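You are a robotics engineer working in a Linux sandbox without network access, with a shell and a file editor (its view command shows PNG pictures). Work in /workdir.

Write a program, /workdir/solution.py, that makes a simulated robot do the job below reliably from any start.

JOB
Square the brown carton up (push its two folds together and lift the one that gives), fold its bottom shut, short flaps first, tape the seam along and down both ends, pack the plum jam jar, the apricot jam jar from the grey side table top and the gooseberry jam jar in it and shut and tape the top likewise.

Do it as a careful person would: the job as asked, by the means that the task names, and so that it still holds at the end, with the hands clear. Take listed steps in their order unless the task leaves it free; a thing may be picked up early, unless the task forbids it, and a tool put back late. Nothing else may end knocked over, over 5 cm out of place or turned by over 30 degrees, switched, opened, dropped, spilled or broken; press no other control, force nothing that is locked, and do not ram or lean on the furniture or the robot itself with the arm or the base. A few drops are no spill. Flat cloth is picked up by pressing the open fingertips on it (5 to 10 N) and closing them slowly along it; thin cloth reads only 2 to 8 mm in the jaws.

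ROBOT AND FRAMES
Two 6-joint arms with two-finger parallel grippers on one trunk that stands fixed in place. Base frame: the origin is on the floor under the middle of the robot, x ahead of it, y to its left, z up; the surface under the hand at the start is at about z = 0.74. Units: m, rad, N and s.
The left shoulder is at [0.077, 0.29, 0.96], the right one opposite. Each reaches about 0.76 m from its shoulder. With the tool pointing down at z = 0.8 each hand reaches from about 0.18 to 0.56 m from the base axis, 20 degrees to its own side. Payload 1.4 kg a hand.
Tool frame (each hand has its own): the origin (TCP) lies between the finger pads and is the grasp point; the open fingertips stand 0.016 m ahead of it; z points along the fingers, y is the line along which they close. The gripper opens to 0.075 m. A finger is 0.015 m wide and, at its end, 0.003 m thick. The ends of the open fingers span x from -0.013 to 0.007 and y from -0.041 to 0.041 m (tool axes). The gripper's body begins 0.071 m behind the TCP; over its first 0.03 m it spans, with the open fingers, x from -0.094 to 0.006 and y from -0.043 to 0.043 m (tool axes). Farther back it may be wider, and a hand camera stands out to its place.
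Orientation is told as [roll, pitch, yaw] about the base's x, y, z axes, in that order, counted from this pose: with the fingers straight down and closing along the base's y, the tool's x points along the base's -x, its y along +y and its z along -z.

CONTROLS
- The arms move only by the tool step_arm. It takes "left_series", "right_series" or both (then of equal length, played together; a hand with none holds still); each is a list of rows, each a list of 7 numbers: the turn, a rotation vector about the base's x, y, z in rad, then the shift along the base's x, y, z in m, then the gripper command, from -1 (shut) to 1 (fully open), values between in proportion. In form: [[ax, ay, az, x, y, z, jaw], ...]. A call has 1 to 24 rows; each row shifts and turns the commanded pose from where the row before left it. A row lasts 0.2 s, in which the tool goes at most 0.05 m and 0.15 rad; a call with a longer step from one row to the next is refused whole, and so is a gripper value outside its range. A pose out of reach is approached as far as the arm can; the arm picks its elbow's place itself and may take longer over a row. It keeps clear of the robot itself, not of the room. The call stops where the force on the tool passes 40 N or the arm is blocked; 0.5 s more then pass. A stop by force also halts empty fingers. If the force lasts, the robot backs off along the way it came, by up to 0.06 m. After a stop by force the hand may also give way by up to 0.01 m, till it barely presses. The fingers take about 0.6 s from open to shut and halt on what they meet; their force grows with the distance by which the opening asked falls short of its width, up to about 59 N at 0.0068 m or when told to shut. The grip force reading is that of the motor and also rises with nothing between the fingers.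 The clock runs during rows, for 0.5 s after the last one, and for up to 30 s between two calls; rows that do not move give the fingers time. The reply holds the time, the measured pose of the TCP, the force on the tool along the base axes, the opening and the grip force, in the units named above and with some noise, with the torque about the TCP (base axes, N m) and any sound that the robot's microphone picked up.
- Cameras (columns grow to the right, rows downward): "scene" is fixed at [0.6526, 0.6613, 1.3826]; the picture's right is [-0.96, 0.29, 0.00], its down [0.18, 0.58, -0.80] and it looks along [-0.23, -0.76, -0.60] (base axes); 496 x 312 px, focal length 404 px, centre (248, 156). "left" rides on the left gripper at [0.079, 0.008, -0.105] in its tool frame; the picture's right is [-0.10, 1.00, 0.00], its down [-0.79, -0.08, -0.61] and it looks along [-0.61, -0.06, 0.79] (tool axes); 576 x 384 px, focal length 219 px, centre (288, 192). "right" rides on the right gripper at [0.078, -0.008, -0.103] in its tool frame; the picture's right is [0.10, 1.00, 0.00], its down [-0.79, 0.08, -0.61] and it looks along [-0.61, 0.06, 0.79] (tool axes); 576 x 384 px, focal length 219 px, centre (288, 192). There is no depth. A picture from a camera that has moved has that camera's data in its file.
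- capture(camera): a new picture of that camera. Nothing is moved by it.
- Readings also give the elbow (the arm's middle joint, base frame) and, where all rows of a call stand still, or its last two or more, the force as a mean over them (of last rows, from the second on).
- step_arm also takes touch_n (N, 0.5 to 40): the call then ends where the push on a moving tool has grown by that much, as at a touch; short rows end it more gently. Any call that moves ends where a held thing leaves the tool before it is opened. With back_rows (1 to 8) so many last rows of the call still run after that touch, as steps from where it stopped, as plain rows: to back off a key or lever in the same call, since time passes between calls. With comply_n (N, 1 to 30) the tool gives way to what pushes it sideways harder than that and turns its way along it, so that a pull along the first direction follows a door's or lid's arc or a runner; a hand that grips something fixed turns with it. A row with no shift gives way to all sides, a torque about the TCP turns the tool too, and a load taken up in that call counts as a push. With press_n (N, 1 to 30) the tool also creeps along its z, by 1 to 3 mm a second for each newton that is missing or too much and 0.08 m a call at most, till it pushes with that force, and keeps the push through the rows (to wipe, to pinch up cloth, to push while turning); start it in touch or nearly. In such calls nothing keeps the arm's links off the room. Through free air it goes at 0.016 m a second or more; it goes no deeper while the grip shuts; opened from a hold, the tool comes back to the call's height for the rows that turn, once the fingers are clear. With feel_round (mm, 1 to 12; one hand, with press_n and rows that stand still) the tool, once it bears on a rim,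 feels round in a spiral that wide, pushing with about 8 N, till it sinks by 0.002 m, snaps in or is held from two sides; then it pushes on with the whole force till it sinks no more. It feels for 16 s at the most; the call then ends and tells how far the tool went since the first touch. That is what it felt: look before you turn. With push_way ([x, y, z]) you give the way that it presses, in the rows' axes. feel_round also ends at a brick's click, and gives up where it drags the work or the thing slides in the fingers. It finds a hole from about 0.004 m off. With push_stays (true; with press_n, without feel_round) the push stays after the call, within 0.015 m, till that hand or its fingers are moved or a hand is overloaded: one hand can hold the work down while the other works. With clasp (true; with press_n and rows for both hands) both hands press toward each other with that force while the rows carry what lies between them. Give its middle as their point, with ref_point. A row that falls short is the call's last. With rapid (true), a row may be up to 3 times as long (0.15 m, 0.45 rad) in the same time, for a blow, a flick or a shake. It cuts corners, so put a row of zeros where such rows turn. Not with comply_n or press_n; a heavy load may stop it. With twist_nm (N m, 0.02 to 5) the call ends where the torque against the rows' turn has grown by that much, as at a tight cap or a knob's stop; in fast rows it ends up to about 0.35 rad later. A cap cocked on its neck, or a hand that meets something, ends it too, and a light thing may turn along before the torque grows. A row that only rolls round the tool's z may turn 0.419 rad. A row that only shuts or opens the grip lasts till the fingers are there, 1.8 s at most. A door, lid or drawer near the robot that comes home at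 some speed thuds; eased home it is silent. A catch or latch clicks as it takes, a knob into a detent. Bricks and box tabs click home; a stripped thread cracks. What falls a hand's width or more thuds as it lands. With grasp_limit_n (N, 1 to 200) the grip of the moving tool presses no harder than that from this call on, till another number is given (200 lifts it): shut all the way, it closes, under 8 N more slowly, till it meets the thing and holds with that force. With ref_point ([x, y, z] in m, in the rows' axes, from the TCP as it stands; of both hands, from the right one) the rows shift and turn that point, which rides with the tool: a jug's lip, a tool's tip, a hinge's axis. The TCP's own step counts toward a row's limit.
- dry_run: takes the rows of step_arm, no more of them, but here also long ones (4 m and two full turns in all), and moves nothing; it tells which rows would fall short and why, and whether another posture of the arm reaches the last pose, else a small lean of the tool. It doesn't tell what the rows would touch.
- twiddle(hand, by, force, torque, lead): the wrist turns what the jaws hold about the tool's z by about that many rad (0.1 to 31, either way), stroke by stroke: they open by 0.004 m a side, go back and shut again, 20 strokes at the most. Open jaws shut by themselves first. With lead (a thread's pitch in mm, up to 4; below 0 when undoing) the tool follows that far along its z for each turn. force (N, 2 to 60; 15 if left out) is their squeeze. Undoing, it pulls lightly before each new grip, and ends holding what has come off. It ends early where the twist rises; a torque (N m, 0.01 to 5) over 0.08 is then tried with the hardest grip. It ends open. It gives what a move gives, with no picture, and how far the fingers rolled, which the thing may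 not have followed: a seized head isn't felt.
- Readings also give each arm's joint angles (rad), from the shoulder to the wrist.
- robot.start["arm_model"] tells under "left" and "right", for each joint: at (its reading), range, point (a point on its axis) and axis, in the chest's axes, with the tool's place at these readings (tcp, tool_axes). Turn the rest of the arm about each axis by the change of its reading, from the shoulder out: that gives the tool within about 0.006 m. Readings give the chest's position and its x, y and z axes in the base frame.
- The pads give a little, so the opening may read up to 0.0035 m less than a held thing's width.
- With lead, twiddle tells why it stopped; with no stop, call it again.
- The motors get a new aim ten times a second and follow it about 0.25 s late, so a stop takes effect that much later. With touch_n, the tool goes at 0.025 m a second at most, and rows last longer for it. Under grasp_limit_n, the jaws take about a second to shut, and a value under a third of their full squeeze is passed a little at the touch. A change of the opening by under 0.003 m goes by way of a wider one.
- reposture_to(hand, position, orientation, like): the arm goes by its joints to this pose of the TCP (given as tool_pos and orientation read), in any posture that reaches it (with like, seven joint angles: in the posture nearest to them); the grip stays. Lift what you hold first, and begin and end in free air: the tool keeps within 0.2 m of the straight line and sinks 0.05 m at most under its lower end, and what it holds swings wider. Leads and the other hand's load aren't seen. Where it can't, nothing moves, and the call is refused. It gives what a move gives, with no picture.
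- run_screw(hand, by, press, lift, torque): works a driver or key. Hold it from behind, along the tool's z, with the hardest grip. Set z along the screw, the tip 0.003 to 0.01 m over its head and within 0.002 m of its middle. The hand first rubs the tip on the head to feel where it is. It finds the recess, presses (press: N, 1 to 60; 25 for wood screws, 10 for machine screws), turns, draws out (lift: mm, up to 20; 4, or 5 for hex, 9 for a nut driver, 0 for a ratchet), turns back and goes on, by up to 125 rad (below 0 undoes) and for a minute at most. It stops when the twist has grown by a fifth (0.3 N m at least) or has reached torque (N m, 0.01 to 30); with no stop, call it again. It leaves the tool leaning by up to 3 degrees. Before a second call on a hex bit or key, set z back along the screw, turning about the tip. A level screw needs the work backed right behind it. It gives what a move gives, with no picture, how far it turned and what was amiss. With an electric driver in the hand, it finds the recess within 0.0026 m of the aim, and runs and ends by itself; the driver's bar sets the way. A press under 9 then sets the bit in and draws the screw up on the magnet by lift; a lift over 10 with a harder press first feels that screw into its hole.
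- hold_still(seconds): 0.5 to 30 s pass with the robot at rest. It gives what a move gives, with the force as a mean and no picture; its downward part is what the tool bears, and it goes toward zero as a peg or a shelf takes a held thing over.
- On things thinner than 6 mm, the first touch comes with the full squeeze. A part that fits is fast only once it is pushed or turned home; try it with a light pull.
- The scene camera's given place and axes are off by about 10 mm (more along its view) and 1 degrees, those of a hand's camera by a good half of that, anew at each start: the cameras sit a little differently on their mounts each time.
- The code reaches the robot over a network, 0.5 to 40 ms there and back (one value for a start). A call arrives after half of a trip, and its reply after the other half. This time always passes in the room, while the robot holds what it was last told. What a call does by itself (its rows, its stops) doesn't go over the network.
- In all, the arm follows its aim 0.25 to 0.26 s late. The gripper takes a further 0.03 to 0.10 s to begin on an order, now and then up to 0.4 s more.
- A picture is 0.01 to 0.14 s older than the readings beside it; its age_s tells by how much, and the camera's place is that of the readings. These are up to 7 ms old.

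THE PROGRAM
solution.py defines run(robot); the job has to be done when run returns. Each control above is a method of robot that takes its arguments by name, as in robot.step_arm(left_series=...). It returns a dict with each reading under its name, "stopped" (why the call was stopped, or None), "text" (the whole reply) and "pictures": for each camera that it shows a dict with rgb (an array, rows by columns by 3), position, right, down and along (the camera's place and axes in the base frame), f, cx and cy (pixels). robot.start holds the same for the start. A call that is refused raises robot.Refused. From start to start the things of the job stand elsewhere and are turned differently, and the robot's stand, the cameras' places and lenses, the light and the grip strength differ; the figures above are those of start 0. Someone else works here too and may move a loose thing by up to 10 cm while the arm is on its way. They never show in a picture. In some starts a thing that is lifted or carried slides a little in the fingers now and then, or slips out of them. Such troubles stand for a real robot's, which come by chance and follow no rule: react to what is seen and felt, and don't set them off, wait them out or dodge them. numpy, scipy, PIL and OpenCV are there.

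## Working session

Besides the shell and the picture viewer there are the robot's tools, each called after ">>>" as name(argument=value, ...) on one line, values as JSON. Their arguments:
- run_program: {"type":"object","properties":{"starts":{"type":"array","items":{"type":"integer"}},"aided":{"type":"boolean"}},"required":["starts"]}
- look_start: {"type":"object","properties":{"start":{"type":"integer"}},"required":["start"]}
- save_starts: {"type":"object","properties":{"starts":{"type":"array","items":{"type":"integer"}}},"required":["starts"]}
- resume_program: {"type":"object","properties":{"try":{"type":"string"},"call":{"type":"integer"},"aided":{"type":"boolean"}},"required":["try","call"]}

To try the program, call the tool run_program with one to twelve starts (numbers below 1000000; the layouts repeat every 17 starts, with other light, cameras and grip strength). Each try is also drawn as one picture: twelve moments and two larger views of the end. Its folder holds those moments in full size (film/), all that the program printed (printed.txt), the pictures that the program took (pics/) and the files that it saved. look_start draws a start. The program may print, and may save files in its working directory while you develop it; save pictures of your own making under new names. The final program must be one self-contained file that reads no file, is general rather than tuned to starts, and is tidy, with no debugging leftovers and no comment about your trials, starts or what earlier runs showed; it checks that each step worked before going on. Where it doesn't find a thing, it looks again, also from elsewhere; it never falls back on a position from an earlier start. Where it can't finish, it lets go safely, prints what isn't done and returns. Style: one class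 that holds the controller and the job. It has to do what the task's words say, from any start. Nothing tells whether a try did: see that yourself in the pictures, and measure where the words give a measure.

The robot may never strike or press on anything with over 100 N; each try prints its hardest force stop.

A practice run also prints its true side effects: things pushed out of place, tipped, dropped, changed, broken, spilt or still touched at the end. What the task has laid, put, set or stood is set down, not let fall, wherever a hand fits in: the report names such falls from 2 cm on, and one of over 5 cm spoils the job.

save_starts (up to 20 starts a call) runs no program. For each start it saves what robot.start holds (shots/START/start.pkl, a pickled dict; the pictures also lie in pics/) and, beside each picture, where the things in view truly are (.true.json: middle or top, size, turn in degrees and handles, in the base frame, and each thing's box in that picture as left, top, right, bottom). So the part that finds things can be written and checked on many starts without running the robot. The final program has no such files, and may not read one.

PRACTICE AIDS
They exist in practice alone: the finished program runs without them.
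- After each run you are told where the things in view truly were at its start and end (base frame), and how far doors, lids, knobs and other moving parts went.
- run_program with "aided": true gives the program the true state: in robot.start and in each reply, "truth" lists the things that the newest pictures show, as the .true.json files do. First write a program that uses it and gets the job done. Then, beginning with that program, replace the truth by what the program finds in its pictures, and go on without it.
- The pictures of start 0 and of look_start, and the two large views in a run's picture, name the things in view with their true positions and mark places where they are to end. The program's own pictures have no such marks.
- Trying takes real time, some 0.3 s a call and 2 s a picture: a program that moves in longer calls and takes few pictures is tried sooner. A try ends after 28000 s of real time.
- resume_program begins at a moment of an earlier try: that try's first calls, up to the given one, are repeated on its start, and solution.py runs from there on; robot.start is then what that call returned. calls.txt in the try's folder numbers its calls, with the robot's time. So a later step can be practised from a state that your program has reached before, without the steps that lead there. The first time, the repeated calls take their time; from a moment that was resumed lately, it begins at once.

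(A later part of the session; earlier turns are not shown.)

```bash
cd /workdir; cat src/d_carton.py src/e_flaps.py
```

```text
    # ------------------------------------------------------------ squaring and turning the carton

    def at(self, *local):
        return self.origin + self.axes @ vec(*local)

    def square_up(self, hold=20):
        """Hold the lower layer by its flap, lift the free fold and push it toward the other one till past square."""
        u, v = self.axes[:, 0], self.axes[:, 1]
        azimuth, tilt, roll = grid(bearing(v) + np.arange(-0.5, 0.51, 0.05), np.arange(0.5, 1.2, 0.05), (-np.pi / 2, np.pi / 2))
        R = leaning(azimuth, tilt, roll)
        edge = self.at(-0.02, -0.114, 0.0115) - 0.01 * np.abs(R[:, :, 0] @ v)[:, None] * v - R @ TIP
        pin = edge[:, None] + np.array([0.03 * UP - 0.008 * v, -0.008 * v, 0.002 * v, 0.005 * v - 0.004 * UP])
        i = self.choose('left', pin[:, :3], R[:, None], np.abs(azimuth - bearing(v)) + np.abs(tilt - 0.9),
                        tips=False, ignore=['carton', 'arm'], enough=0.003)
        if i is None:
            raise Unfinished('the lower flap is out of reach')
        pin = [(p, R[i]) for p in pin[i]]

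        angles = np.radians([6, 12, 20, 30, 45, 60, 75, 90, 105, 120, 135])
        radii = np.interp(angles, np.radians([20, 60]), [0.135, 0.122])
        arc = np.stack([-LONG / 2 - radii * np.cos(angles) - CARD * np.sin(angles), 0 * angles,
                        CARD + radii * np.sin(angles) - CARD * np.cos(angles)], 1)
        arc = np.vstack([(-0.249, 0, 0.035), (-0.249, 0, 0.002), (-0.236, 0, 0.002), arc])
        azimuth, tilt, roll, across = grid(bearing(u) + np.arange(-0.6, 0.61, 0.1), np.arange(0.3, 1.0, 0.05),
                                           (-np.pi / 2, np.pi / 2), np.arange(-0.035, 0.036, 0.01))
        R = leaning(azimuth, tilt, roll)
        tip = TIP - np.sign(R[:, 2, 1, None]) * Y * 0.0315
        offset = across[:, None] * v - 0.01 * np.abs(R[:, :, 0] @ u)[:, None] * u - spin(R, tip)
        hook = self.origin + arc @ self.axes.T + offset[:, None]
        cost = 0.5 * np.abs(azimuth - bearing(u)) + np.abs(tilt - 0.7) + 5 * np.abs(across + 0.02)
        i = self.choose('right', hook, R[:, None], cost, width=0.06, tips=False, ignore=['carton'], enough=0.025,
                        other=self.posture('left', *pin[-1]))
        if i is None:
            raise Unfinished('the free fold is out of reach')
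        hook = [(p, R[i]) for p in hook[i]]; show=lambda:self.show('right',pt=tip[i])
        self.travel('right', *hook[0], jaw=0.6)
        self.travel('left', *pin[0], jaw=-1.0)
        self.go(left=pin[1:2], right=hook[1:2], step=0.008)
        self.settle(*HANDS, within=0.0007)
        self.go(left=pin[2:], step=0.002)
        self.stay(3, pushes={'left': -6 * UP})
        self.go(right=hook[2:3], step=0.003)
        self.stay(3, pushes={'right': 3 * u}); show()
        self.go(right=hook[3:5], step=0.004); show()
        self.go(right=hook[5:8], step=0.006, pushes={'right': 1.5 * u}); show()
        self.go(right=hook[8:], step=0.01, pushes={'right': 1.5 * (u - UP)}); show(); self.look('scene'); self.state()
        self.robot.hold_still(seconds=hold)
        self.go(right=hook[-2:9:-1], step=0.015, pushes={'right': np.zeros(3)})
        self.shift('right', -0.04 * u + 0.02 * UP)
        self.shift('left', -0.03 * v + 0.02 * UP, step=0.008, pushes={'left': np.zeros(3)})
        self.opening = np.pi / 2

    def middle(self):
        return self.at(-SHORT / 2 * np.cos(self.opening), 0, CARD + SHORT / 2 * np.sin(self.opening))

    def panel(self, name):
        """Middle of a flap's crease (or of a wall), and the directions along, outward and to its inner face."""
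        origin, axes = carton_panels(self.opening, self.flaps)[name][:2]
        return self.at(*origin), self.axes @ axes

    def carry_carton(self, name, spot, direction, hand='right'):
        """Take the carton by a long flap and stand it with that flap up, at a spot, its long side in a direction."""
        crease, axes = self.panel(name)
        along, _, inward = self.panel(name[0])[1].T
        out = np.cross(along, inward) * np.sign(np.cross(along, inward) @ axes[:, 1])
        hinge, rise = np.cross(inward, out), np.pi / 2 if out[2] < 0.7 else 0.0
        askew, droop, flip, side, half = grid(np.arange(-0.9, 0.91, 0.1), np.arange(0, 0.51, 0.1) if rise else [0.0], (-1, 1),
                                              (-0.03, 0, 0.03), (0, np.pi))
        bent = turn(droop[:, None] * hinge)
        R = bent @ frame(np.tan(askew)[:, None] * hinge - out, y=flip[:, None] * inward)
        lead = spin(bent, 0.055 * out) + side[:, None] * hinge
        yaw = (direction + half - bearing(hinge) + np.pi) % (2 * np.pi) - np.pi
        height, drop = crease[2] - TABLE, DEEP + FLAP if name[1] == 'bottom' else DEEP + CARD
        goal = vec(*spot[:2], TABLE + drop) - spin(turn(yaw[:, None] * UP) @ turn(rise * hinge), inward) * (SHORT + CARD) / 2
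        places, turns = [crease + lead - 0.042 * R[:, :, 2] - 0.015 * droop[:, None] * UP, crease + lead], [R, R]
        for share, lift, moved in ((0.3, 0.035, 0), (0.6, 0.055, 0), (0.9, 0.06, 0.3), (1, 0.06, 0.65), (1, 0.05, 1), (1, 0, 1)):
            M = turn(moved * yaw[:, None] * UP) @ turn(share * (rise - droop[:, None]) * hinge)
            place = crease + moved * (goal - crease)
            place[:, 2] = TABLE + height + share * (drop - height) + (lift if rise else min(lift, 0.015))
            places.append(place + spin(M, lead))
            turns.append(M @ R)
        places.append(places[-1] - 0.042 * turns[-1][:, :, 2])
        turns.append(eased(hand, places[-1], turns[-1]))
        turns[0] = R if rise else eased(hand, places[0], R)
        places, turns = np.stack(places, 1), np.stack(turns, 1)
        cost = 0.5 * np.abs(askew) + droop + 3 * np.abs(side) + 0.2 * np.abs(yaw)
        i = self.choose(hand, places, turns, cost, width=0.05, ignore=['carton'])
        if i is None:
            raise Unfinished('the flap to carry the carton by is out of reach')
        path = list(zip(places[i], turns[i])); print('carry',askew[i],droop[i],flip[i],side[i],yaw[i])
        self.travel(hand, *path[0], jaw=0.5)
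        self.go(**{hand: path[1:2]}, step=0.01)
        self.stay(6, jaws={hand: -1.0})
        self.go(**{hand: path[2:7]}, step=0.012, swing=0.06)
        self.go(**{hand: path[7:8]}, step=0.005)
        self.stay(5, jaws={hand: 0.5})
        self.go(**{hand: path[8:]}, step=0.01)
        M = turn(yaw[i] * UP) @ turn(rise * hinge)
        self.origin, self.axes = goal[i] + M @ (self.origin - crease), M @ self.axes

    def tip_over(self, slide=0.09):
        """Hold the carton by its end walls between the fingertips of both hands and roll it over its far edge."""
        top, way = self.seam()
        across, half = np.cross(way, UP), LONG / 2 + CARD
        edge = vec(*top[:2], TABLE) + (SHORT / 2 + CARD) * across
        angles = np.radians([0, 15, 30, 45, 60, 75, 91])
        slid = -slide * np.minimum(angles / np.radians(45), 1)[:, None] * across
        pivots = edge + slid + turn(angles[:, None] * way) @ (0.093 * UP - 0.122 * across)
        swept = np.column_stack([way, across, UP])
        self.obstacles['swept'] = lambda P: box_distance((P - edge) @ swept, vec(-half, -0.2, 0), vec(half, 0.17 - slide, 0.22))
        paths, other, toward = {}, None, {'left': -way, 'right': way}
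        for hand in HANDS:
            R = leaning(*grid(np.arange(-np.pi, np.pi, 0.2), np.arange(0.4, 1.5, 0.15), np.arange(-np.pi, np.pi, np.pi / 6)))
            R = R[R[:, :, 2] @ toward[hand] > 0.35]
            off = half + 0.008 * np.abs(R[:, None, :, 0] @ way) + np.r_[0.025, 0 * angles, 0.025]
            p = pivots[np.r_[0, :len(angles), -1]] - off[..., None] * toward[hand] - (R @ TIP)[:, None]
            i = self.choose(hand, p, R[:, None], np.abs(R[:, :, 2] @ toward[hand] - 0.7) + np.abs(R[:, :, 1] @ way), enough=0.008,
                            tips=False, ignore=['carton'] + ['arm'] * (other is None), other=other)
            if i is None:
                raise Unfinished('the end walls are out of reach')
            paths[hand] = [(place, R[i]) for place in p[i]]; print('tip',hand,f(R[i,:,2]@swept,2),f(R[i,:,1]@swept,2))
            other = self.posture(hand, p[i], R[i] + 0 * p[i][..., None])
        del self.obstacles['swept']
        for hand in HANDS:
            self.travel(hand, *paths[hand][0], jaw=-1.0)
        self.go(**{h: paths[h][1:2] for h in HANDS}, step=0.006)
        self.settle(*HANDS, within=0.003, tries=2)
        self.stay(4, pushes={h: 4.5 * toward[h] for h in HANDS}); self.show(*HANDS)
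        self.go(**{h: paths[h][2:-1] for h in HANDS}, step=0.006, rest=1); self.show(*HANDS)
        self.stay(2, pushes={h: np.zeros(3) for h in HANDS})
        self.go(**{h: paths[h][-1:] for h in HANDS}, step=0.008)
        M = turn(np.pi / 2 * way)
        self.origin, self.axes = edge - slide * across + M @ (self.origin - edge), M @ self.axes

    # ------------------------------------------------------------ flaps

    def seam(self):
        """Middle of the upper face, and the direction along it from the right hand's end to the left hand's."""
        along = self.axes[:, 0]
        return self.middle() + (DEEP + CARD) / 2 * UP, along * np.sign(along @ (shoulder('left') - self.middle()))

    def upper_flaps(self):
        """The short flaps and the long flaps that are uppermost, each by the hand that folds it."""
        end, way = 'top' if self.axes[2, 1] > 0 else 'bottom', self.seam()[1]
        short = sorted(('left', 'right'), key=lambda wall: self.panel(wall)[1][:, 2] @ way)
        long = sorted(('front', 'back'), key=lambda wall: self.panel(wall)[1][:, 2] @ np.cross(way, UP))
        return [{hand: (wall, end) for hand, wall in zip(HANDS, walls)} for walls in (short, long)]

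    def flap_axes(self, name, angle):
        return self.axes @ carton_panels(self.opening, {name: angle})[name][1]

    def plan_stroke(self, hand, name, angles, aside, leans, cost, other=None, radius=0.057, widths=PADS_APART):
        """Poses at which the outer pad holds a flap at each angle. The candidates (rows) lean ahead and sideways."""
        along, _, inward = self.panel(name[0])[1].T
        origin, axes = carton_panels(self.opening, {name: angles})[name][:2]
        _, out, inner = np.moveaxis(self.axes @ axes, -1, 0)
        ahead, sideways, flip = (np.broadcast_to(a, (len(cost), len(angles)))[..., None] for a in leans)
        R = frame(np.tan(ahead) * inward + np.tan(sideways) * along - UP, y=flip * (inward * np.cos(ahead) + UP * np.sin(ahead)))
        lead = CARD / 2 + 0.008 * np.abs(np.sum(R[..., 0] * inner, -1)) + 0.003 * np.maximum(-np.sum(flip * R[..., 1] * inner, -1), 0)
        p = self.at(*origin) + radius * out + aside - lead[..., None] * inner - spin(R, TIP - flip * Y * np.reshape(widths, (-1, 1)) / 2)
        i = self.choose(hand, p, R, cost, PADS_APART, 0.006, tips=False, other=other, ignore=['arm'] if other is None else [])
        if i is None:
            raise Unfinished(f'the {" ".join(name)} flap is out of reach')
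        print('stroke',hand,name,f(np.r_[ahead[i,-1],sideways[i,-1],flip[i,-1]],1))
        return list(zip(p[i], R[i]))

    def straddle(self, plans):
        """Bring the fingers down wide on both sides of upright flaps, and narrow them for the stroke."""
        for hand, ((p, R), *_) in plans.items():
            self.travel(hand, p + 0.035 * UP, R, jaw=jaw_for(0.056))
        self.go(**{h: plan[:1] for h, plan in plans.items()}, step=0.007)
        if max((self.pose(h)[0] - self.aimed(h)[0]) @ UP for h in plans) > 0.008:
            raise Unfinished('a finger came down on the edge of a flap')
        self.settle(*plans)
        self.stay(3, jaws={h: jaw_for(PADS_APART) for h in plans})

    def lag(self, hand):
        """How far the hand's working point is from its aim."""
        (p, R), (goal, G), point = self.pose(hand), self.aimed(hand), self.working_point(hand)
        return goal + G @ point - p - R @ point

    def strokes(self, names, angles, plans, force, steps):
        """Push flaps through planned steps. The hands wait for each other, and their sideways pushes cancel."""
        def needed(angle):
            return force * np.interp(angle, np.radians([-5, 0, 6, 20]), [0, 0.2, 0.6, 1])

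        def reached(hand, k):
            return angles[hand][k] - self.lag(hand) @ self.flap_axes(names[hand], angles[hand][k])[:, 2] / 0.057

        for k in steps:
            for attempt in range(5):
                pushes = {}
                for h in names:
                    was = reached(h, k - (attempt == 0))
                    push = self.exerted(h) @ self.flap_axes(names[h], was)[:, 2] + needed(angles[h][k]) - needed(was)
                    pushes[h] = np.clip(push, 0.6 * needed(angles[h][k]), 1.5 * force) * self.flap_axes(names[h], angles[h][k])[:, 2]
                if len(names) == 2:
                    h = max(names, key=lambda h: angles[h][k])
                    out, limit = self.flap_axes(names[h], angles[h][k])[:, 1], 0.45 * np.linalg.norm(pushes[h])
                    pushes[h] = pushes[h] + out * np.clip(-sum(pushes.values())[:2] @ out[:2] / (out[:2] @ out[:2] + 0.1), -limit, limit)
                self.go(**{h: plans[h][k:k + 1] for h in names}, step=0.004, pushes=pushes)
                print('   ',k,*['%s %d>%d'%(h[0],np.degrees(angles[h][k]),np.degrees(reached(h,k)))+f(self.exerted(h)@self.flap_axes(names[h],reached(h,k)),1) for h in names],file=LOG)
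                if all(reached(h, k) > angles[h][k] - 0.08 for h in names):
                    break
            else:
                raise Unfinished('a flap does not give')
            if k%4==2: self.look('left'); self.state()

    def fold_short(self):
        """Fold both short flaps at once. They spring half way back."""
        names = self.upper_flaps()[0]
        angles = np.radians([-5, 0, 6, 13, 20, 28, 37, 47, 58, 70, 80, 90, 99])
        before, plans, other = dict(self.flaps), {}, None
        self.flaps.update({name: np.maximum(angles, 0) for name in names.values()})
        for hand in ('right', 'left'):
            ahead, sideways, flip = grid(np.arange(0.2, 1.05, 0.1) if hand == 'left' else [0.0], np.arange(-0.9, 0.91, 0.1), (-1, 1))
            aside = np.clip(0.05 * (self.opening - np.pi / 2), -0.01, 0.01) * self.panel(names[hand][0])[1][:, 0]
            plans[hand] = self.plan_stroke(hand, names[hand], angles, aside, (ahead[:, None], sideways[:, None], flip[:, None]),
                                           np.abs(ahead - 0.6) + 0.5 * np.abs(sideways), other)
            other = np.array([self.posture(hand, *pose) for pose in plans[hand]])
        self.flaps = before
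        self.straddle(plans)
        self.strokes(names, {h: angles for h in HANDS}, plans, 4.5, range(1, len(angles)))
        self.go(**{h: plans[h][11:6:-1] + [(plans[h][7][0] + 0.015 * UP, plans[h][7][1])] for h in HANDS}, step=0.008,
                pushes={h: np.zeros(3) for h in HANDS})
        self.flaps.update({name: np.radians(56) for name in names.values()})

    def overfold(self, name):
        """Pinch a half folded short flap against its wall, so far that it springs back to shut."""
        along, _, inward = self.panel(name[0])[1].T
        angles = np.radians([40, 55, 70, 85, 100, 115, 130, 140, 155])
        radii = vec(0.065, 0.06, 0.06, 0.06, 0.06, 0.058, 0.055, 0.052, 0.05)
        reach, heights = radii * np.sin(angles), radii * np.cos(angles) + 0.003
        widths = np.minimum(0.075, reach + CARD + vec(1, 1, 1, 1, 1, 0.01, 0.004, 0, 0))
        sideways, flip, ease = grid(np.arange(-0.3, 0.31, 0.1), (-1, 1), np.arange(0, 0.5, 0.1))
        R = frame(np.tan(sideways)[:, None] * along - UP, y=flip[:, None] * inward)[:, None]
        tips = (self.panel(name)[0] + (reach + CARD / 2)[:, None] * inward + heights[:, None] * UP
                + 0.035 * np.sign(R[..., 0] @ along)[..., None] * along)
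        outward = unit(np.cross(tips - shoulder('right'), UP)) * (ease[:, None] * np.maximum(heights, 0) / heights[0])[..., None]
        R = turn(outward.reshape(-1, 3)).reshape(tips.shape + (3,)) @ R
        p = tips - spin(R, TIP + (flip[:, None] * widths / 2)[..., None] * Y)
        i = self.choose('right', p, R, np.abs(sideways) + 0.7 * ease, 0.075, ignore=['carton'])
        if i is None:
            raise Unfinished(f'the {" ".join(name)} flap is out of reach')
        path = list(zip(p[i], R[i])); print('pinch',sideways[i],flip[i],ease[i])
        self.travel('right', path[0][0] + 0.005 * UP, path[0][1], jaw=1.0)
        self.go(right=path[:1], step=0.008)
        self.settle('right')
        self.go(right=path[1:5], step=0.005, pushes={'right': -3 * UP})
        for pose, width, force in zip(path[5:], widths[5:], (3, 3, 1.5, 1.5)):
            self.go(right=[pose], step=0.005, jaws={'right': jaw_for(width)}, pushes={'right': -force * UP}, rest=1)
        self.robot.hold_still(seconds=20)
        self.go(right=path[4:5], step=0.008, jaws={'right': 1.0}, pushes={'right': np.zeros(3)})
        self.go(right=[path[2], (path[0][0] + 0.005 * UP, path[0][1])], step=0.012)
        self.flaps[name] = np.pi / 2

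    def fold_long(self, short=None):
        """Fold both long flaps, the near one ahead, and keep them down under the two fingertips of the left hand.
        A short flap that would spring up is first pressed down, till the near flap covers it."""
        names, way = self.upper_flaps()[1], self.seam()[1]
        near = np.radians([-5, 0, 6, 12, 18, 25, 33, 42, 50, 58, 66, 77, 88])
        far = np.radians([-5, 0, 6, 12, 18, 25, 33, 40, 42, 42, 43, 48, 55, 62, 69, 76, 83, 90])
        wait = len(near) if short else 0
        angles = {'right': np.r_[near, [np.pi / 2] * (wait + len(far) - len(near))], 'left': far}
        before, plans = dict(self.flaps), {}
        sense = np.sign(self.panel(names['left'][0])[1][:, 0] @ way)
        sideways, flip = grid(np.arange(0.4, 1.15, 0.1), (-1, 1))
        self.flaps.update({names['right']: np.maximum(angles['right'][wait:], 0), names['left']: np.maximum(far, 0)})
        if short:
            self.flaps[short] = np.pi / 2
        plans['left'] = self.plan_stroke('left', names['left'], far, 0.065 * way,
                                         (0.0, -sense * sideways[:, None], flip[:, None]), np.abs(sideways - 0.9))
        pressing = self.plan_pressing(short, plans['left'][0][1]) if short else []
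        other = np.array([self.posture('left', *pose) for pose in pressing[-1:] * wait + plans['left']])
        self.flaps.update({names['right']: np.maximum(angles['right'], 0), names['left']: np.r_[np.zeros(wait), np.maximum(far, 0)]})
        ahead, sideways, flip = grid(np.arange(0.2, 1.05, 0.1), np.arange(-0.3, 0.71, 0.1), (-1, 1))
        share = np.interp(angles['right'], np.radians([0, 60]), [0.3, 1])
        plans['right'] = self.plan_stroke('right', names['right'], angles['right'], (0.02 if short else 0.037) * way,
                                          (ahead[:, None] * share, -sense * sideways[:, None], flip[:, None]),
                                          np.abs(ahead - 0.5) + np.abs(sideways - 0.2), other, 0.054,
                                          np.where(angles['right'] < np.pi / 2, PADS_APART, 0))
        self.flaps = before
        across = np.cross(way, UP)
        if short:
            self.travel('left', *pressing[0], jaw=-1.0)
            self.go(left=pressing[1:], step=0.005, pushes={'left': -5 * UP})
            self.stay(3, pushes={'left': -16 * UP - 2.5 * across}); self.show('left')
            self.flaps[short] = np.pi / 2
        moving = {h: names[h] for h in (('right',) if short else HANDS)}
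        self.straddle({h: plans[h] for h in moving})
        self.strokes(moving, angles, plans, 7.0, range(1, len(near)))
        self.go(right=plans['right'][-1:], step=0.003, jaws={'right': -1.0}, pushes={'right': -9 * UP + 2 * across})
        self.flaps[names['right']] = np.pi / 2
        if short:
            self.go(left=pressing[:1], step=0.008, pushes={'left': np.zeros(3)})
            self.straddle({'left': plans['left']})
            self.stay(2, pushes={'right': -17 * UP + 3.5 * across})
        self.strokes({'left': names['left']}, angles, plans, 7.0, range(len(near) - wait + bool(short), len(far) - 1))
        self.go(left=plans['left'][-1:], step=0.003, pushes={'left': -13 * UP}, rest=1); self.show(*HANDS); self.look('left'); self.state()
        self.flaps[names['left']] = np.pi / 2
        p, R = plans['right'][-1]
        self.go(right=[(p - 0.06 * R[:, 2], R)], step=0.01, pushes={'right': np.zeros(3)})
        p, R = plans['left'][-1]
        turns = turn(np.arange(0, 0.6, 0.05)[:, None] * unit(np.cross(R[:, 2], -UP))) @ R
        places = p + R @ TIP - turns @ TIP
        i = self.choose('left', places[:, None], turns[:, None], 3 * np.abs(turns[:, 2, 2] + 0.89), PADS_APART, ignore=['carton', 'arm']); print('steep',np.arccos(-turns[i,2,2]))
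        self.go(left=[(places[i], turns[i])], swing=0.05); self.show('left'); self.look('left'); self.state()

    def plan_pressing(self, name, R):
        """Poses that take a half folded short flap down onto the jars under the shut fingers."""
        angles = np.radians([25, 50, 70, 90, 104])
        out = self.flap_axes(name, angles)[..., 1]
        tips = self.panel(name)[0] + 0.05 * out + 0.02 * np.cross(self.seam()[1], UP) + 0.005 * UP
        return [(tip - R @ TIP, R) for tip in tips]
```

```bash
cd /workdir; cat src/f_tape.py; cat solution.py; ls runs | tail -30 | tr '\n' ' '
```

```text
    # ------------------------------------------------------------ the tape gun

    def note_gun(self, middle, axes):
        self.gun = middle, axes
        self.obstacles['gun'] = lambda P: gun_distance((P - middle) @ axes)

    def take_gun(self, sense):
        """Grip the lying gun by its handle and lift it."""
        middle, axes = self.gun
        grip, A = gun_grip(sense)
        p, R = middle + axes @ grip, axes @ A.T
        self.travel('right', p + 0.07 * UP, R, jaw=0.5)
        self.go(right=[(p, R)], step=0.012)
        self.settle('right')
        self.stay(6, jaws={'right': -1.0})
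        del self.obstacles['gun']
        self.held['right'] = {'weight': 4.0, 'middle': A @ (vec(0.03, -0.005, 0) - grip), 'point': A @ (ROLLER - grip),
                              'balls': np.column_stack([(GUN_BALLS[:, :3] - grip) @ A.T, GUN_BALLS[:, 3]]), 'grip': grip, 'axes': A}
        self.shift('right', 0.06 * UP, step=0.008)

    def lay_gun(self, middle, axes):
        held = self.held['right']
        p, R = middle + axes @ held['grip'], axes @ held['axes'].T
        self.travel('right', p + 0.05 * UP, R, pace=0.07)
        self.go(right=[(p + 0.001 * UP, R)], step=0.006)
        self.held['right'] = None
        self.stay(2, jaws={'right': -1.0})
        self.stay(4, jaws={'right': 0.5})
        self.shift('right', 0.07 * UP)
        self.note_gun(middle, axes)

    def gun_pose(self, roller, way, lean):
        """Tool pose with the roller at a place and the gun's handle raised by lean from the way it is drawn."""
        held = self.held['right']
        R = frame(np.cross(UP, way), x=-np.cos(lean) * way - np.sin(lean) * UP) @ held['axes'].T
        return roller - R @ held['point'], R

    def roller(self):
        p, R = self.pose('right')
        return p + R @ self.held['right']['point']

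    def plan_steadying(self, top, way, gun_postures):
        """Poses that bring one pad of the left hand down on the far flap, clear of the passing gun."""
        across = np.cross(way, UP)
        azimuth, tilt, roll, along = grid(bearing(-across) + np.arange(-0.2, 0.91, 0.1), np.arange(0.6, 1.15, 0.1),
                                          (-np.pi / 2, np.pi / 2), (0.0, 0.02, 0.04, 0.06, 0.075))
        R = leaning(azimuth, tilt, roll)
        upper = np.sign(R[:, 2, 1, None]) * Y * 0.0375
        p = top + along[:, None] * way + 0.052 * across - spin(R, TIP + upper)
        lower = (p + spin(R, TIP - upper * 1.1) - top) @ across - 0.01 * np.abs(R[:, :, 0] @ across)
        p = np.repeat(p[:, None], len(gun_postures), 1)
        i = self.choose('left', p, R[:, None], 9 * (lower < SHORT / 2 + CARD + 0.004) + 3 * np.abs(along - 0.04), 0.075, 0.02,
                        ignore=['carton'], other=gun_postures)
        if i is None:
            raise Unfinished('the left hand cannot steady the carton beside the gun')
        print('steady',f(np.r_[azimuth[i]-bearing(-across),tilt[i],roll[i],along[i],lower[i]],3))
        return [(p[i, 0] + 0.02 * UP + 0.012 * across, R[i]), (p[i, 0] + 0.008 * UP, R[i]), (p[i, 0], R[i])]

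    def tape_seam(self):
        """Draw one strip up the end wall, along the seam and down the other end wall."""
        top, way = self.seam()
        radius, half, press = ROLLER_RADIUS, LONG / 2 + CARD, 6.0

        def pose(x, z, lean):
            return self.gun_pose(top + x * way + z * UP, way, np.radians(lean))

        def draw(x, z, lean, push=None, step=0.005, rest=0, counter=None):
            pushes = {} if push is None else {'right': push[0] * way + push[1] * UP}
            paths = {'right': [pose(x, z, lean)]}
            if counter is not None:
                pushes['left'], paths['left'] = counter[0] * way + counter[1] * UP, [self.aimed('left')]
            self.go(**paths, step=step, swing=0.05, pushes=pushes, rest=rest); Taper(self,top,way).rep('%d %d'%(x*1000,z*1000))
            return (self.roller() - top) @ way, (self.roller() - top) @ UP

        ahead = [(-0.03, radius, 90), (0.01, radius, 80), (0.05, radius, 68), (half, radius, 50), (half + radius, -0.05, 48), (half + 0.045, -0.03, 59)]
        steadying = self.plan_steadying(top, way, np.array([self.posture('right', *pose(*a)) for a in ahead]))
        start = -half - radius
        self.travel('right', *pose(start - 0.02, -0.05, 97))
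        draw(start - 0.006, -0.05, 97)
        self.settle('right')
        draw(start, -0.05, 97, (press, 0), rest=4, counter=(-2, -19))
        wall = draw(start, -0.003, 97, (press, 1))[0]
        draw(wall + 0.002, radius + 0.008, 97, (1.2, 0), 0.003)
        edge = wall + radius - 0.004
        draw(edge + 0.006, radius + 0.008, 97, (0.3, 0), 0.003, counter=(0, -12))
        draw(edge + 0.008, radius, 97, (0.3, -press), 0.002)
        level = draw(-0.03, radius, 90)[1]; self.ck('half')
        self.shift('left', -0.04 * self.aimed('left')[1][:, 2], step=0.008, pushes={'left': np.zeros(3)})
        self.travel('left', *steadying[0], jaw=1.0)
        self.go(left=steadying[1:], step=0.004)
        self.stay(3, pushes={'left': -11 * UP})
        x = draw(half - 0.022, level, 54)[0]
        x = draw(2 * half - 0.032 - x, level, 50)[0]; self.ck('edge')
        draw(x, level, 50, (0, -0.5), rest=2)
        draw(half + radius + 0.004, level, 48, (0, 0), 0.003)
        draw(half + radius + 0.004, -0.012, 47, (0, 0), 0.003)
        self.settle('right', within=0.002)
        draw(half + radius - 0.003, -0.014, 47, (-press, -0.5), 0.001, rest=2, counter=(3, -11))
        wall = draw(half + radius - 0.003, -0.055, 47, (-press, -1))[0]; self.ck('down')
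        draw(wall, -0.055, 59)
        draw(wall + 0.006, -0.055, 59, (0, 0), 0.002, rest=2, counter=(0, -11))
        draw(wall + 0.04, -0.03, 59)
        self.go(left=steadying[1::-1], step=0.006, pushes={'left': np.zeros(3)})
import sys; sys.path.insert(0,'/workdir')
from dev import *
def run(robot):
    s=CartonPacker(robot); rng=np.random.default_rng(1); out=[]
    for h in HANDS: s.errors[h]=np.zeros(23)
    s.park('left'); s.travel('right',vec(0.4,-0.3,0.95),frame(-UP,x=-X))
    h='right'; p0,R0=s.sent[h]; N=200000
    R=leaning(rng.uniform(-np.pi,np.pi,N),rng.uniform(0,1.6,N),rng.uniform(-np.pi,np.pi,N))
    P=np.stack([rng.uniform(-0.05,0.4,N),rng.uniform(-0.65,0.1,N),rng.uniform(0.76,0.92,N)],1)
    q=solve_arm(h,P,R); ok=np.nonzero(joint_margin(q)>0.05)[0][:20000]; P,R,q=P[ok],R[ok],q[ok]
    g=s.gaps(h,q,0.075,ignore=['arm']); ok=np.nonzero((g['trunk']>-0.035)&(g['trunk']<0.03)&(g['table']>0))[0]; n=0
    for i in ok:
        away=unit(np.r_[(P[i]-vec(0.06,max(P[i][1],-0.3),0))[:2],0])*0.08
        t=np.linspace(0,1,12)[:,None]
        a=solve_arm(h,p0+t*(P[i]+away-p0),turn(t*rotvec(R[i]@R0.T))@R0); b=solve_arm(h,P[i]+away*(1-t),np.repeat(R[i][None],12,0))
        if min(joint_margin(a).min(),joint_margin(b).min())<0.03 or s.gaps(h,a,0.075,ignore=['arm'])['trunk'].min()<0.04: continue
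        rows=[[*map(float,np.r_[rotvec(R[i]@R0.T),P[i]+away-p0]),1.0]]+[[0,0,0,*map(float,-away/16),1.0]]*16
        r=robot.dry_run(right_series=rows); out.append((P[i],R[i],away,r['text'])); n+=1
        if n>=260: break
    pickle.dump(out,open('/workdir/v/body.pkl','wb')); print(n,[o[3][:300] for o in out[:3]])
026_start2 027_start2 028_start2 029_start2 030_start2 031_start2 032_start2 033_start2 034_start2 035_start2 036_start2 037_start2 038_start2 039_start2 040_start2 041_start2 042_start2 043_start2 044_start2 045_start2 046_start2 047_start2 048_start2 049_start2 050_start2 051_start2 052_start2 053_start2 054_start2 055_start0 
```

```bash
cd /workdir; python3 lay.py; ls v | head -50; cat mont.py; cat runs/054_start2/solution.py; cat runs/036_start2/solution.py | tail -20; cat runs/040_start2/solution.py | tail -20; cat runs/050_start2/solution.py | tail -20
```

```text
0 F (0.425,-0.120) a 45.0 gun [0.247, -0.416, 0.769] -40.0 leaf [0.632, -0.392, 0.873] -135.0
1 F (0.440,-0.167) a 47.0 gun [0.233, -0.456, 0.769] -39.0 leaf [0.632, -0.462, 0.873] -135.0
2 F (0.436,0.112) a 77.0 gun [0.439, -0.239, 0.769] 8.0 leaf None None
3 F (0.428,-0.301) a 45.0 gun [0.237, -0.617, 0.769] -39.0 leaf [0.597, -0.568, 0.873] -135.0
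4 F (0.370,-0.051) a 48.0 gun [0.198, -0.443, 0.769] -40.0 leaf [0.54, -0.363, 0.873] -136.0
5 F (0.315,-0.321) a 47.0 gun [0.11, -0.567, 0.769] -39.0 leaf [0.508, -0.559, 0.873] -134.0
6 F (0.257,-0.168) a 47.0 gun [0.116, -0.524, 0.769] -40.0 leaf [0.445, -0.421, 0.873] -133.0
7 F (0.357,-0.159) a 45.0 gun [0.166, -0.475, 0.769] -39.0 leaf [0.526, -0.427, 0.873] -135.0
8 F (0.428,-0.230) a 45.0 gun [0.237, -0.546, 0.769] -39.0 leaf [0.597, -0.498, 0.873] -135.0
9 F (0.463,-0.195) a 45.0 gun [0.272, -0.511, 0.769] -39.0 leaf [0.632, -0.462, 0.873] -135.0
10 F (0.428,-0.301) a 45.0 gun [0.237, -0.617, 0.769] -39.0 leaf [0.597, -0.568, 0.873] -135.0
11 F (0.444,-0.139) a 22.0 gun [0.257, -0.435, 0.769] -45.0 leaf [0.67, -0.292, 0.873] -131.0
12 F (0.334,-0.173) a 32.0 gun [0.127, -0.445, 0.769] -39.0 leaf [0.529, -0.408, 0.873] -134.0
13 F (0.412,-0.287) a 27.0 gun [0.221, -0.568, 0.769] -31.0 leaf [0.597, -0.568, 0.873] -135.0
14 F (0.428,-0.230) a 45.0 gun [0.237, -0.546, 0.769] -39.0 leaf [0.597, -0.498, 0.873] -135.0
15 F (0.428,-0.142) a 39.0 gun [0.139, -0.442, 0.769] -50.0 leaf [0.526, -0.427, 0.873] -135.0
16 F (0.416,-0.264) a 39.0 gun [0.32, -0.722, 0.769] -40.0 leaf [0.563, -0.512, 0.873] -131.0
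a.png
a40.png
all_scene.png
b.png
body.pkl
cal.pkl
fit_0left.png
fit_0right.png
fit_8left.png
fit_8right.png
fits.pkl
guard.pkl
m.png
s0_left.png
s0_right.png
s0_scene.png
import sys
from PIL import Image, ImageDraw
def mont(files,out,cols=2,scale=1.0,crop=None):
    ims=[Image.open(f).convert('RGB') for f in files]
    if crop: ims=[i.crop(crop) for i in ims]
    ims=[i.resize((int(i.width*scale),int(i.height*scale)),Image.LANCZOS) for i in ims]
    w=max(i.width for i in ims);h=max(i.height for i in ims)
    rows=(len(ims)+cols-1)//cols
    W=Image.new('RGB',(w*cols,h*rows))
    for k,i in enumerate(ims):
        ImageDraw.Draw(i).text((3,3),files[k].split('/')[-1],fill=(255,0,255))
        W.paste(i,((k%cols)*w,(k//cols)*h))
    W.save(out)
if __name__=='__main__':
    crop=None
    a=sys.argv[1:]
    if a[0].startswith('crop='): crop=tuple(int(x) for x in a.pop(0)[5:].split(','))
    mont(a[2:],'v/m.png',int(a[0]),float(a[1]),crop)
import sys; sys.path.insert(0,'/workdir')
from dev import *
def job(s):
    s.tape_seam(); s.look('scene'); s.truth_carton(); s.ck('taped')
    s.lay_gun(vec(0.36,-0.315,0.769),turn(-np.pi/2*UP)); s.park('right'); top,way=s.seam(); ac=np.cross(way,UP)
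    s.peek('left',top+0.07*way,way*0.7+0.7*UP,(0.15,0.22)); s.park('left')
    s.peek('right',top-0.09*way,-way*0.7+0.5*UP-0.4*ac,(0.15,0.22)); s.look('scene'); s.truth_carton(); s.ck('seen')
def run(robot): job(Dev(robot))
import sys; sys.path.insert(0,'/workdir')
from dev import *
def run(robot):
    s=Dev(robot); o,a=s.truth_flat(); s.gauge=(s.axes@a.T,s.origin-s.axes@a.T@o); u,v=s.axes[:,0],s.axes[:,1]
    s.square_up(); s.look('scene'); s.truth_carton(); s.truth_obstacles(); s.travel('left',vec(0.2,0.5,0.95),frame(-UP,x=-X)); s.ck('squared')
    s.stand_up('bottom',vec(0.42,0.04),np.radians(77)); s.park('right'); s.look('scene'); s.truth_carton(); s.ck('standing')
import sys; sys.path.insert(0,'/workdir')
from dev import *
def job(s):
    s.truth_obstacles()
    s.carry_carton(('front','bottom'),vec(0.45,-0.02),np.radians(128)); s.park('right'); s.look('scene'); s.look('right'); s.truth_carton(); s.ck('station')
    s.fold_flaps('bottom'); s.park('left'); s.look('scene'); s.truth_carton(); s.ck('folded')
def run(robot): job(Dev(robot))
import sys; sys.path.insert(0,'/workdir')
from dev import *
def job(s):
    short,long=s.upper_flaps()
    s.carry_carton(long['right'],vec(0.47,-0.08),np.radians(150)); s.park('right'); s.look('scene'); s.truth_carton(); s.truth_obstacles(); s.ck('moved')
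    s.fold_long(); s.ck('long')
    s.take_gun(1); s.look('scene'); s.truth_carton(); s.ck('ready')
    s.tape_seam(); s.look('scene'); s.truth_carton(); s.ck('taped')
    s.lay_gun(vec(0.36,-0.315,0.769),turn(-np.pi/2*UP)); s.park('right'); top,way=s.seam(); ac=np.cross(way,UP)
    s.peek('left',top+0.07*way,way*0.7+0.7*UP,(0.15,0.22)); s.park('left')
    s.peek('right',top-0.09*way,-way*0.7+0.5*UP-0.4*ac,(0.15,0.22)); s.look('scene'); s.truth_carton(); s.ck('seen')
def run(robot): job(Dev(robot))
```

View /workdir/start0/pics/000_scene.png

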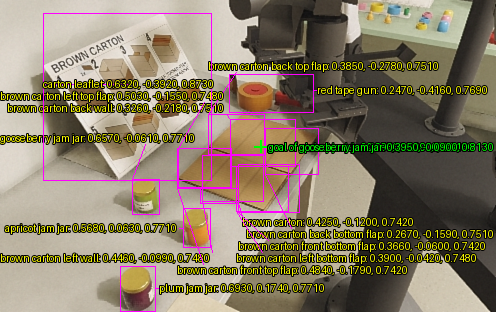

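View /workdir/v/a.png

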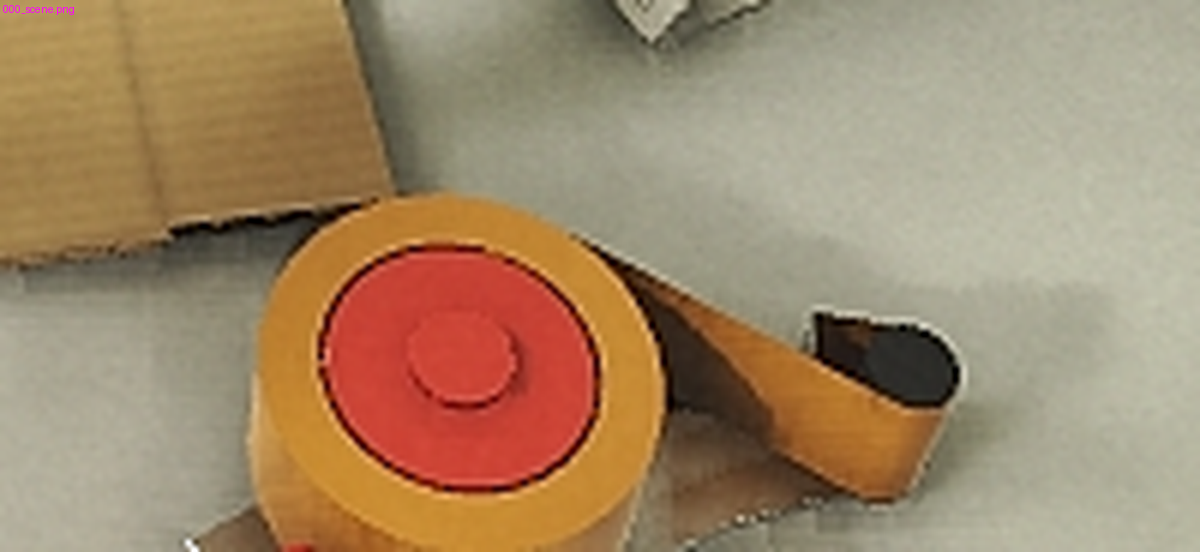

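View /workdir/v/all_scene.png

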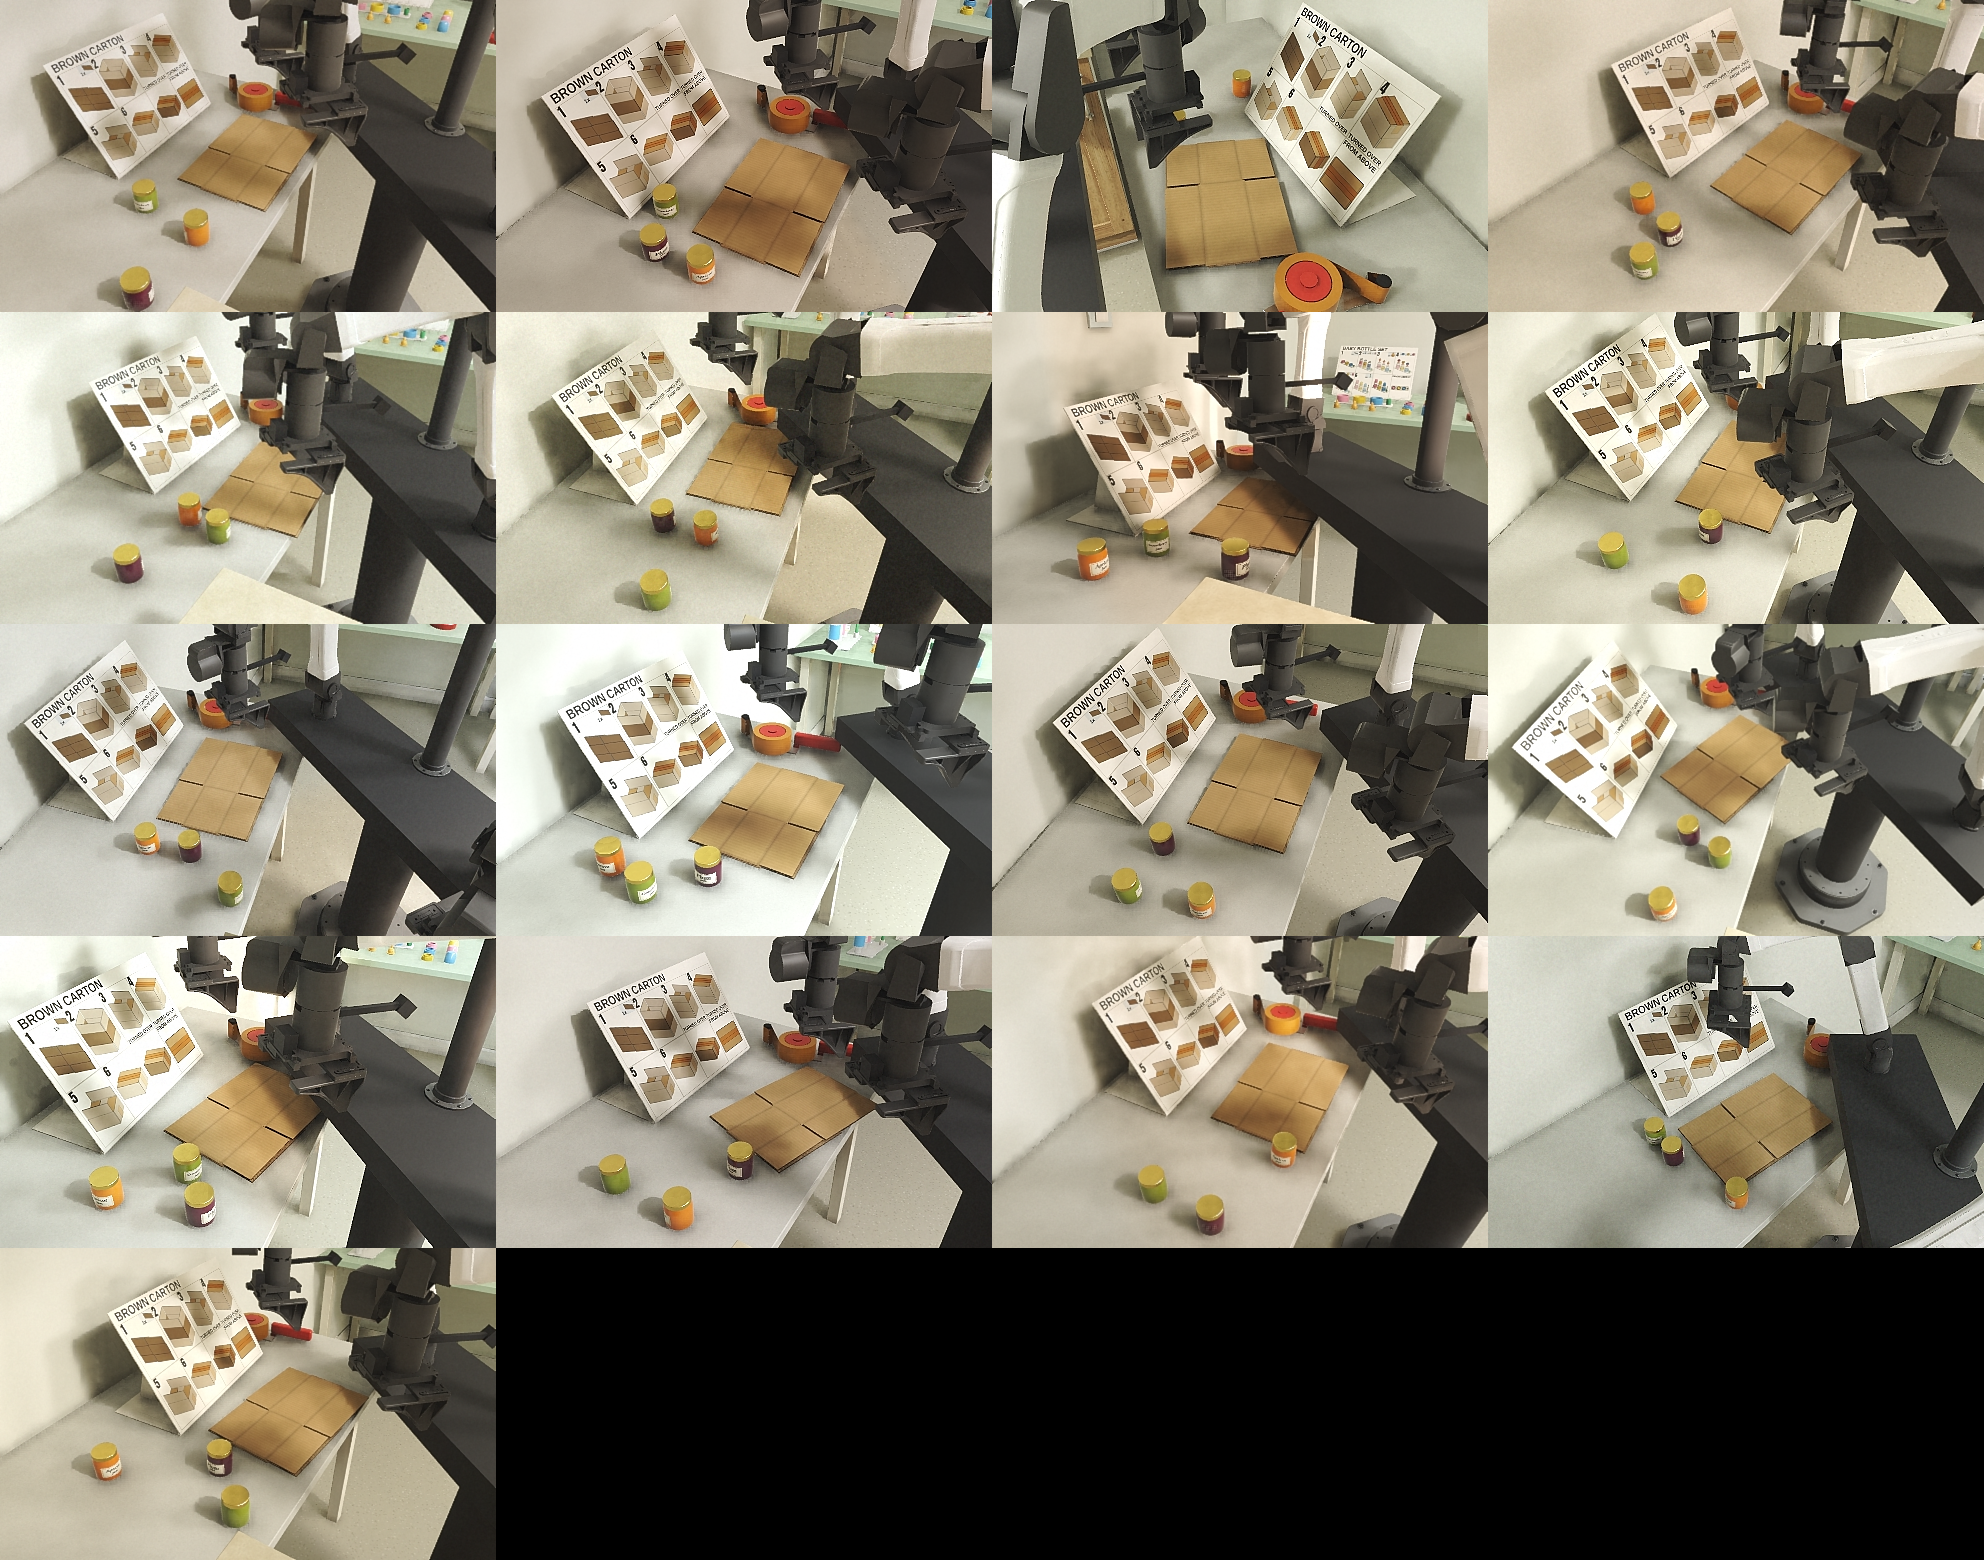

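```bash
cd /workdir; grep -n "def save" -A8 model.py; ls -lt v | head -4
```

```text
total 65712
-rw-r--r-- 1 agent agent   349510 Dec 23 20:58 m.png
-rw-r--r-- 1 agent agent    67028 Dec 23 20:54 body.pkl
-rw-r--r-- 1 agent agent    92666 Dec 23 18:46 guard.pkl
```

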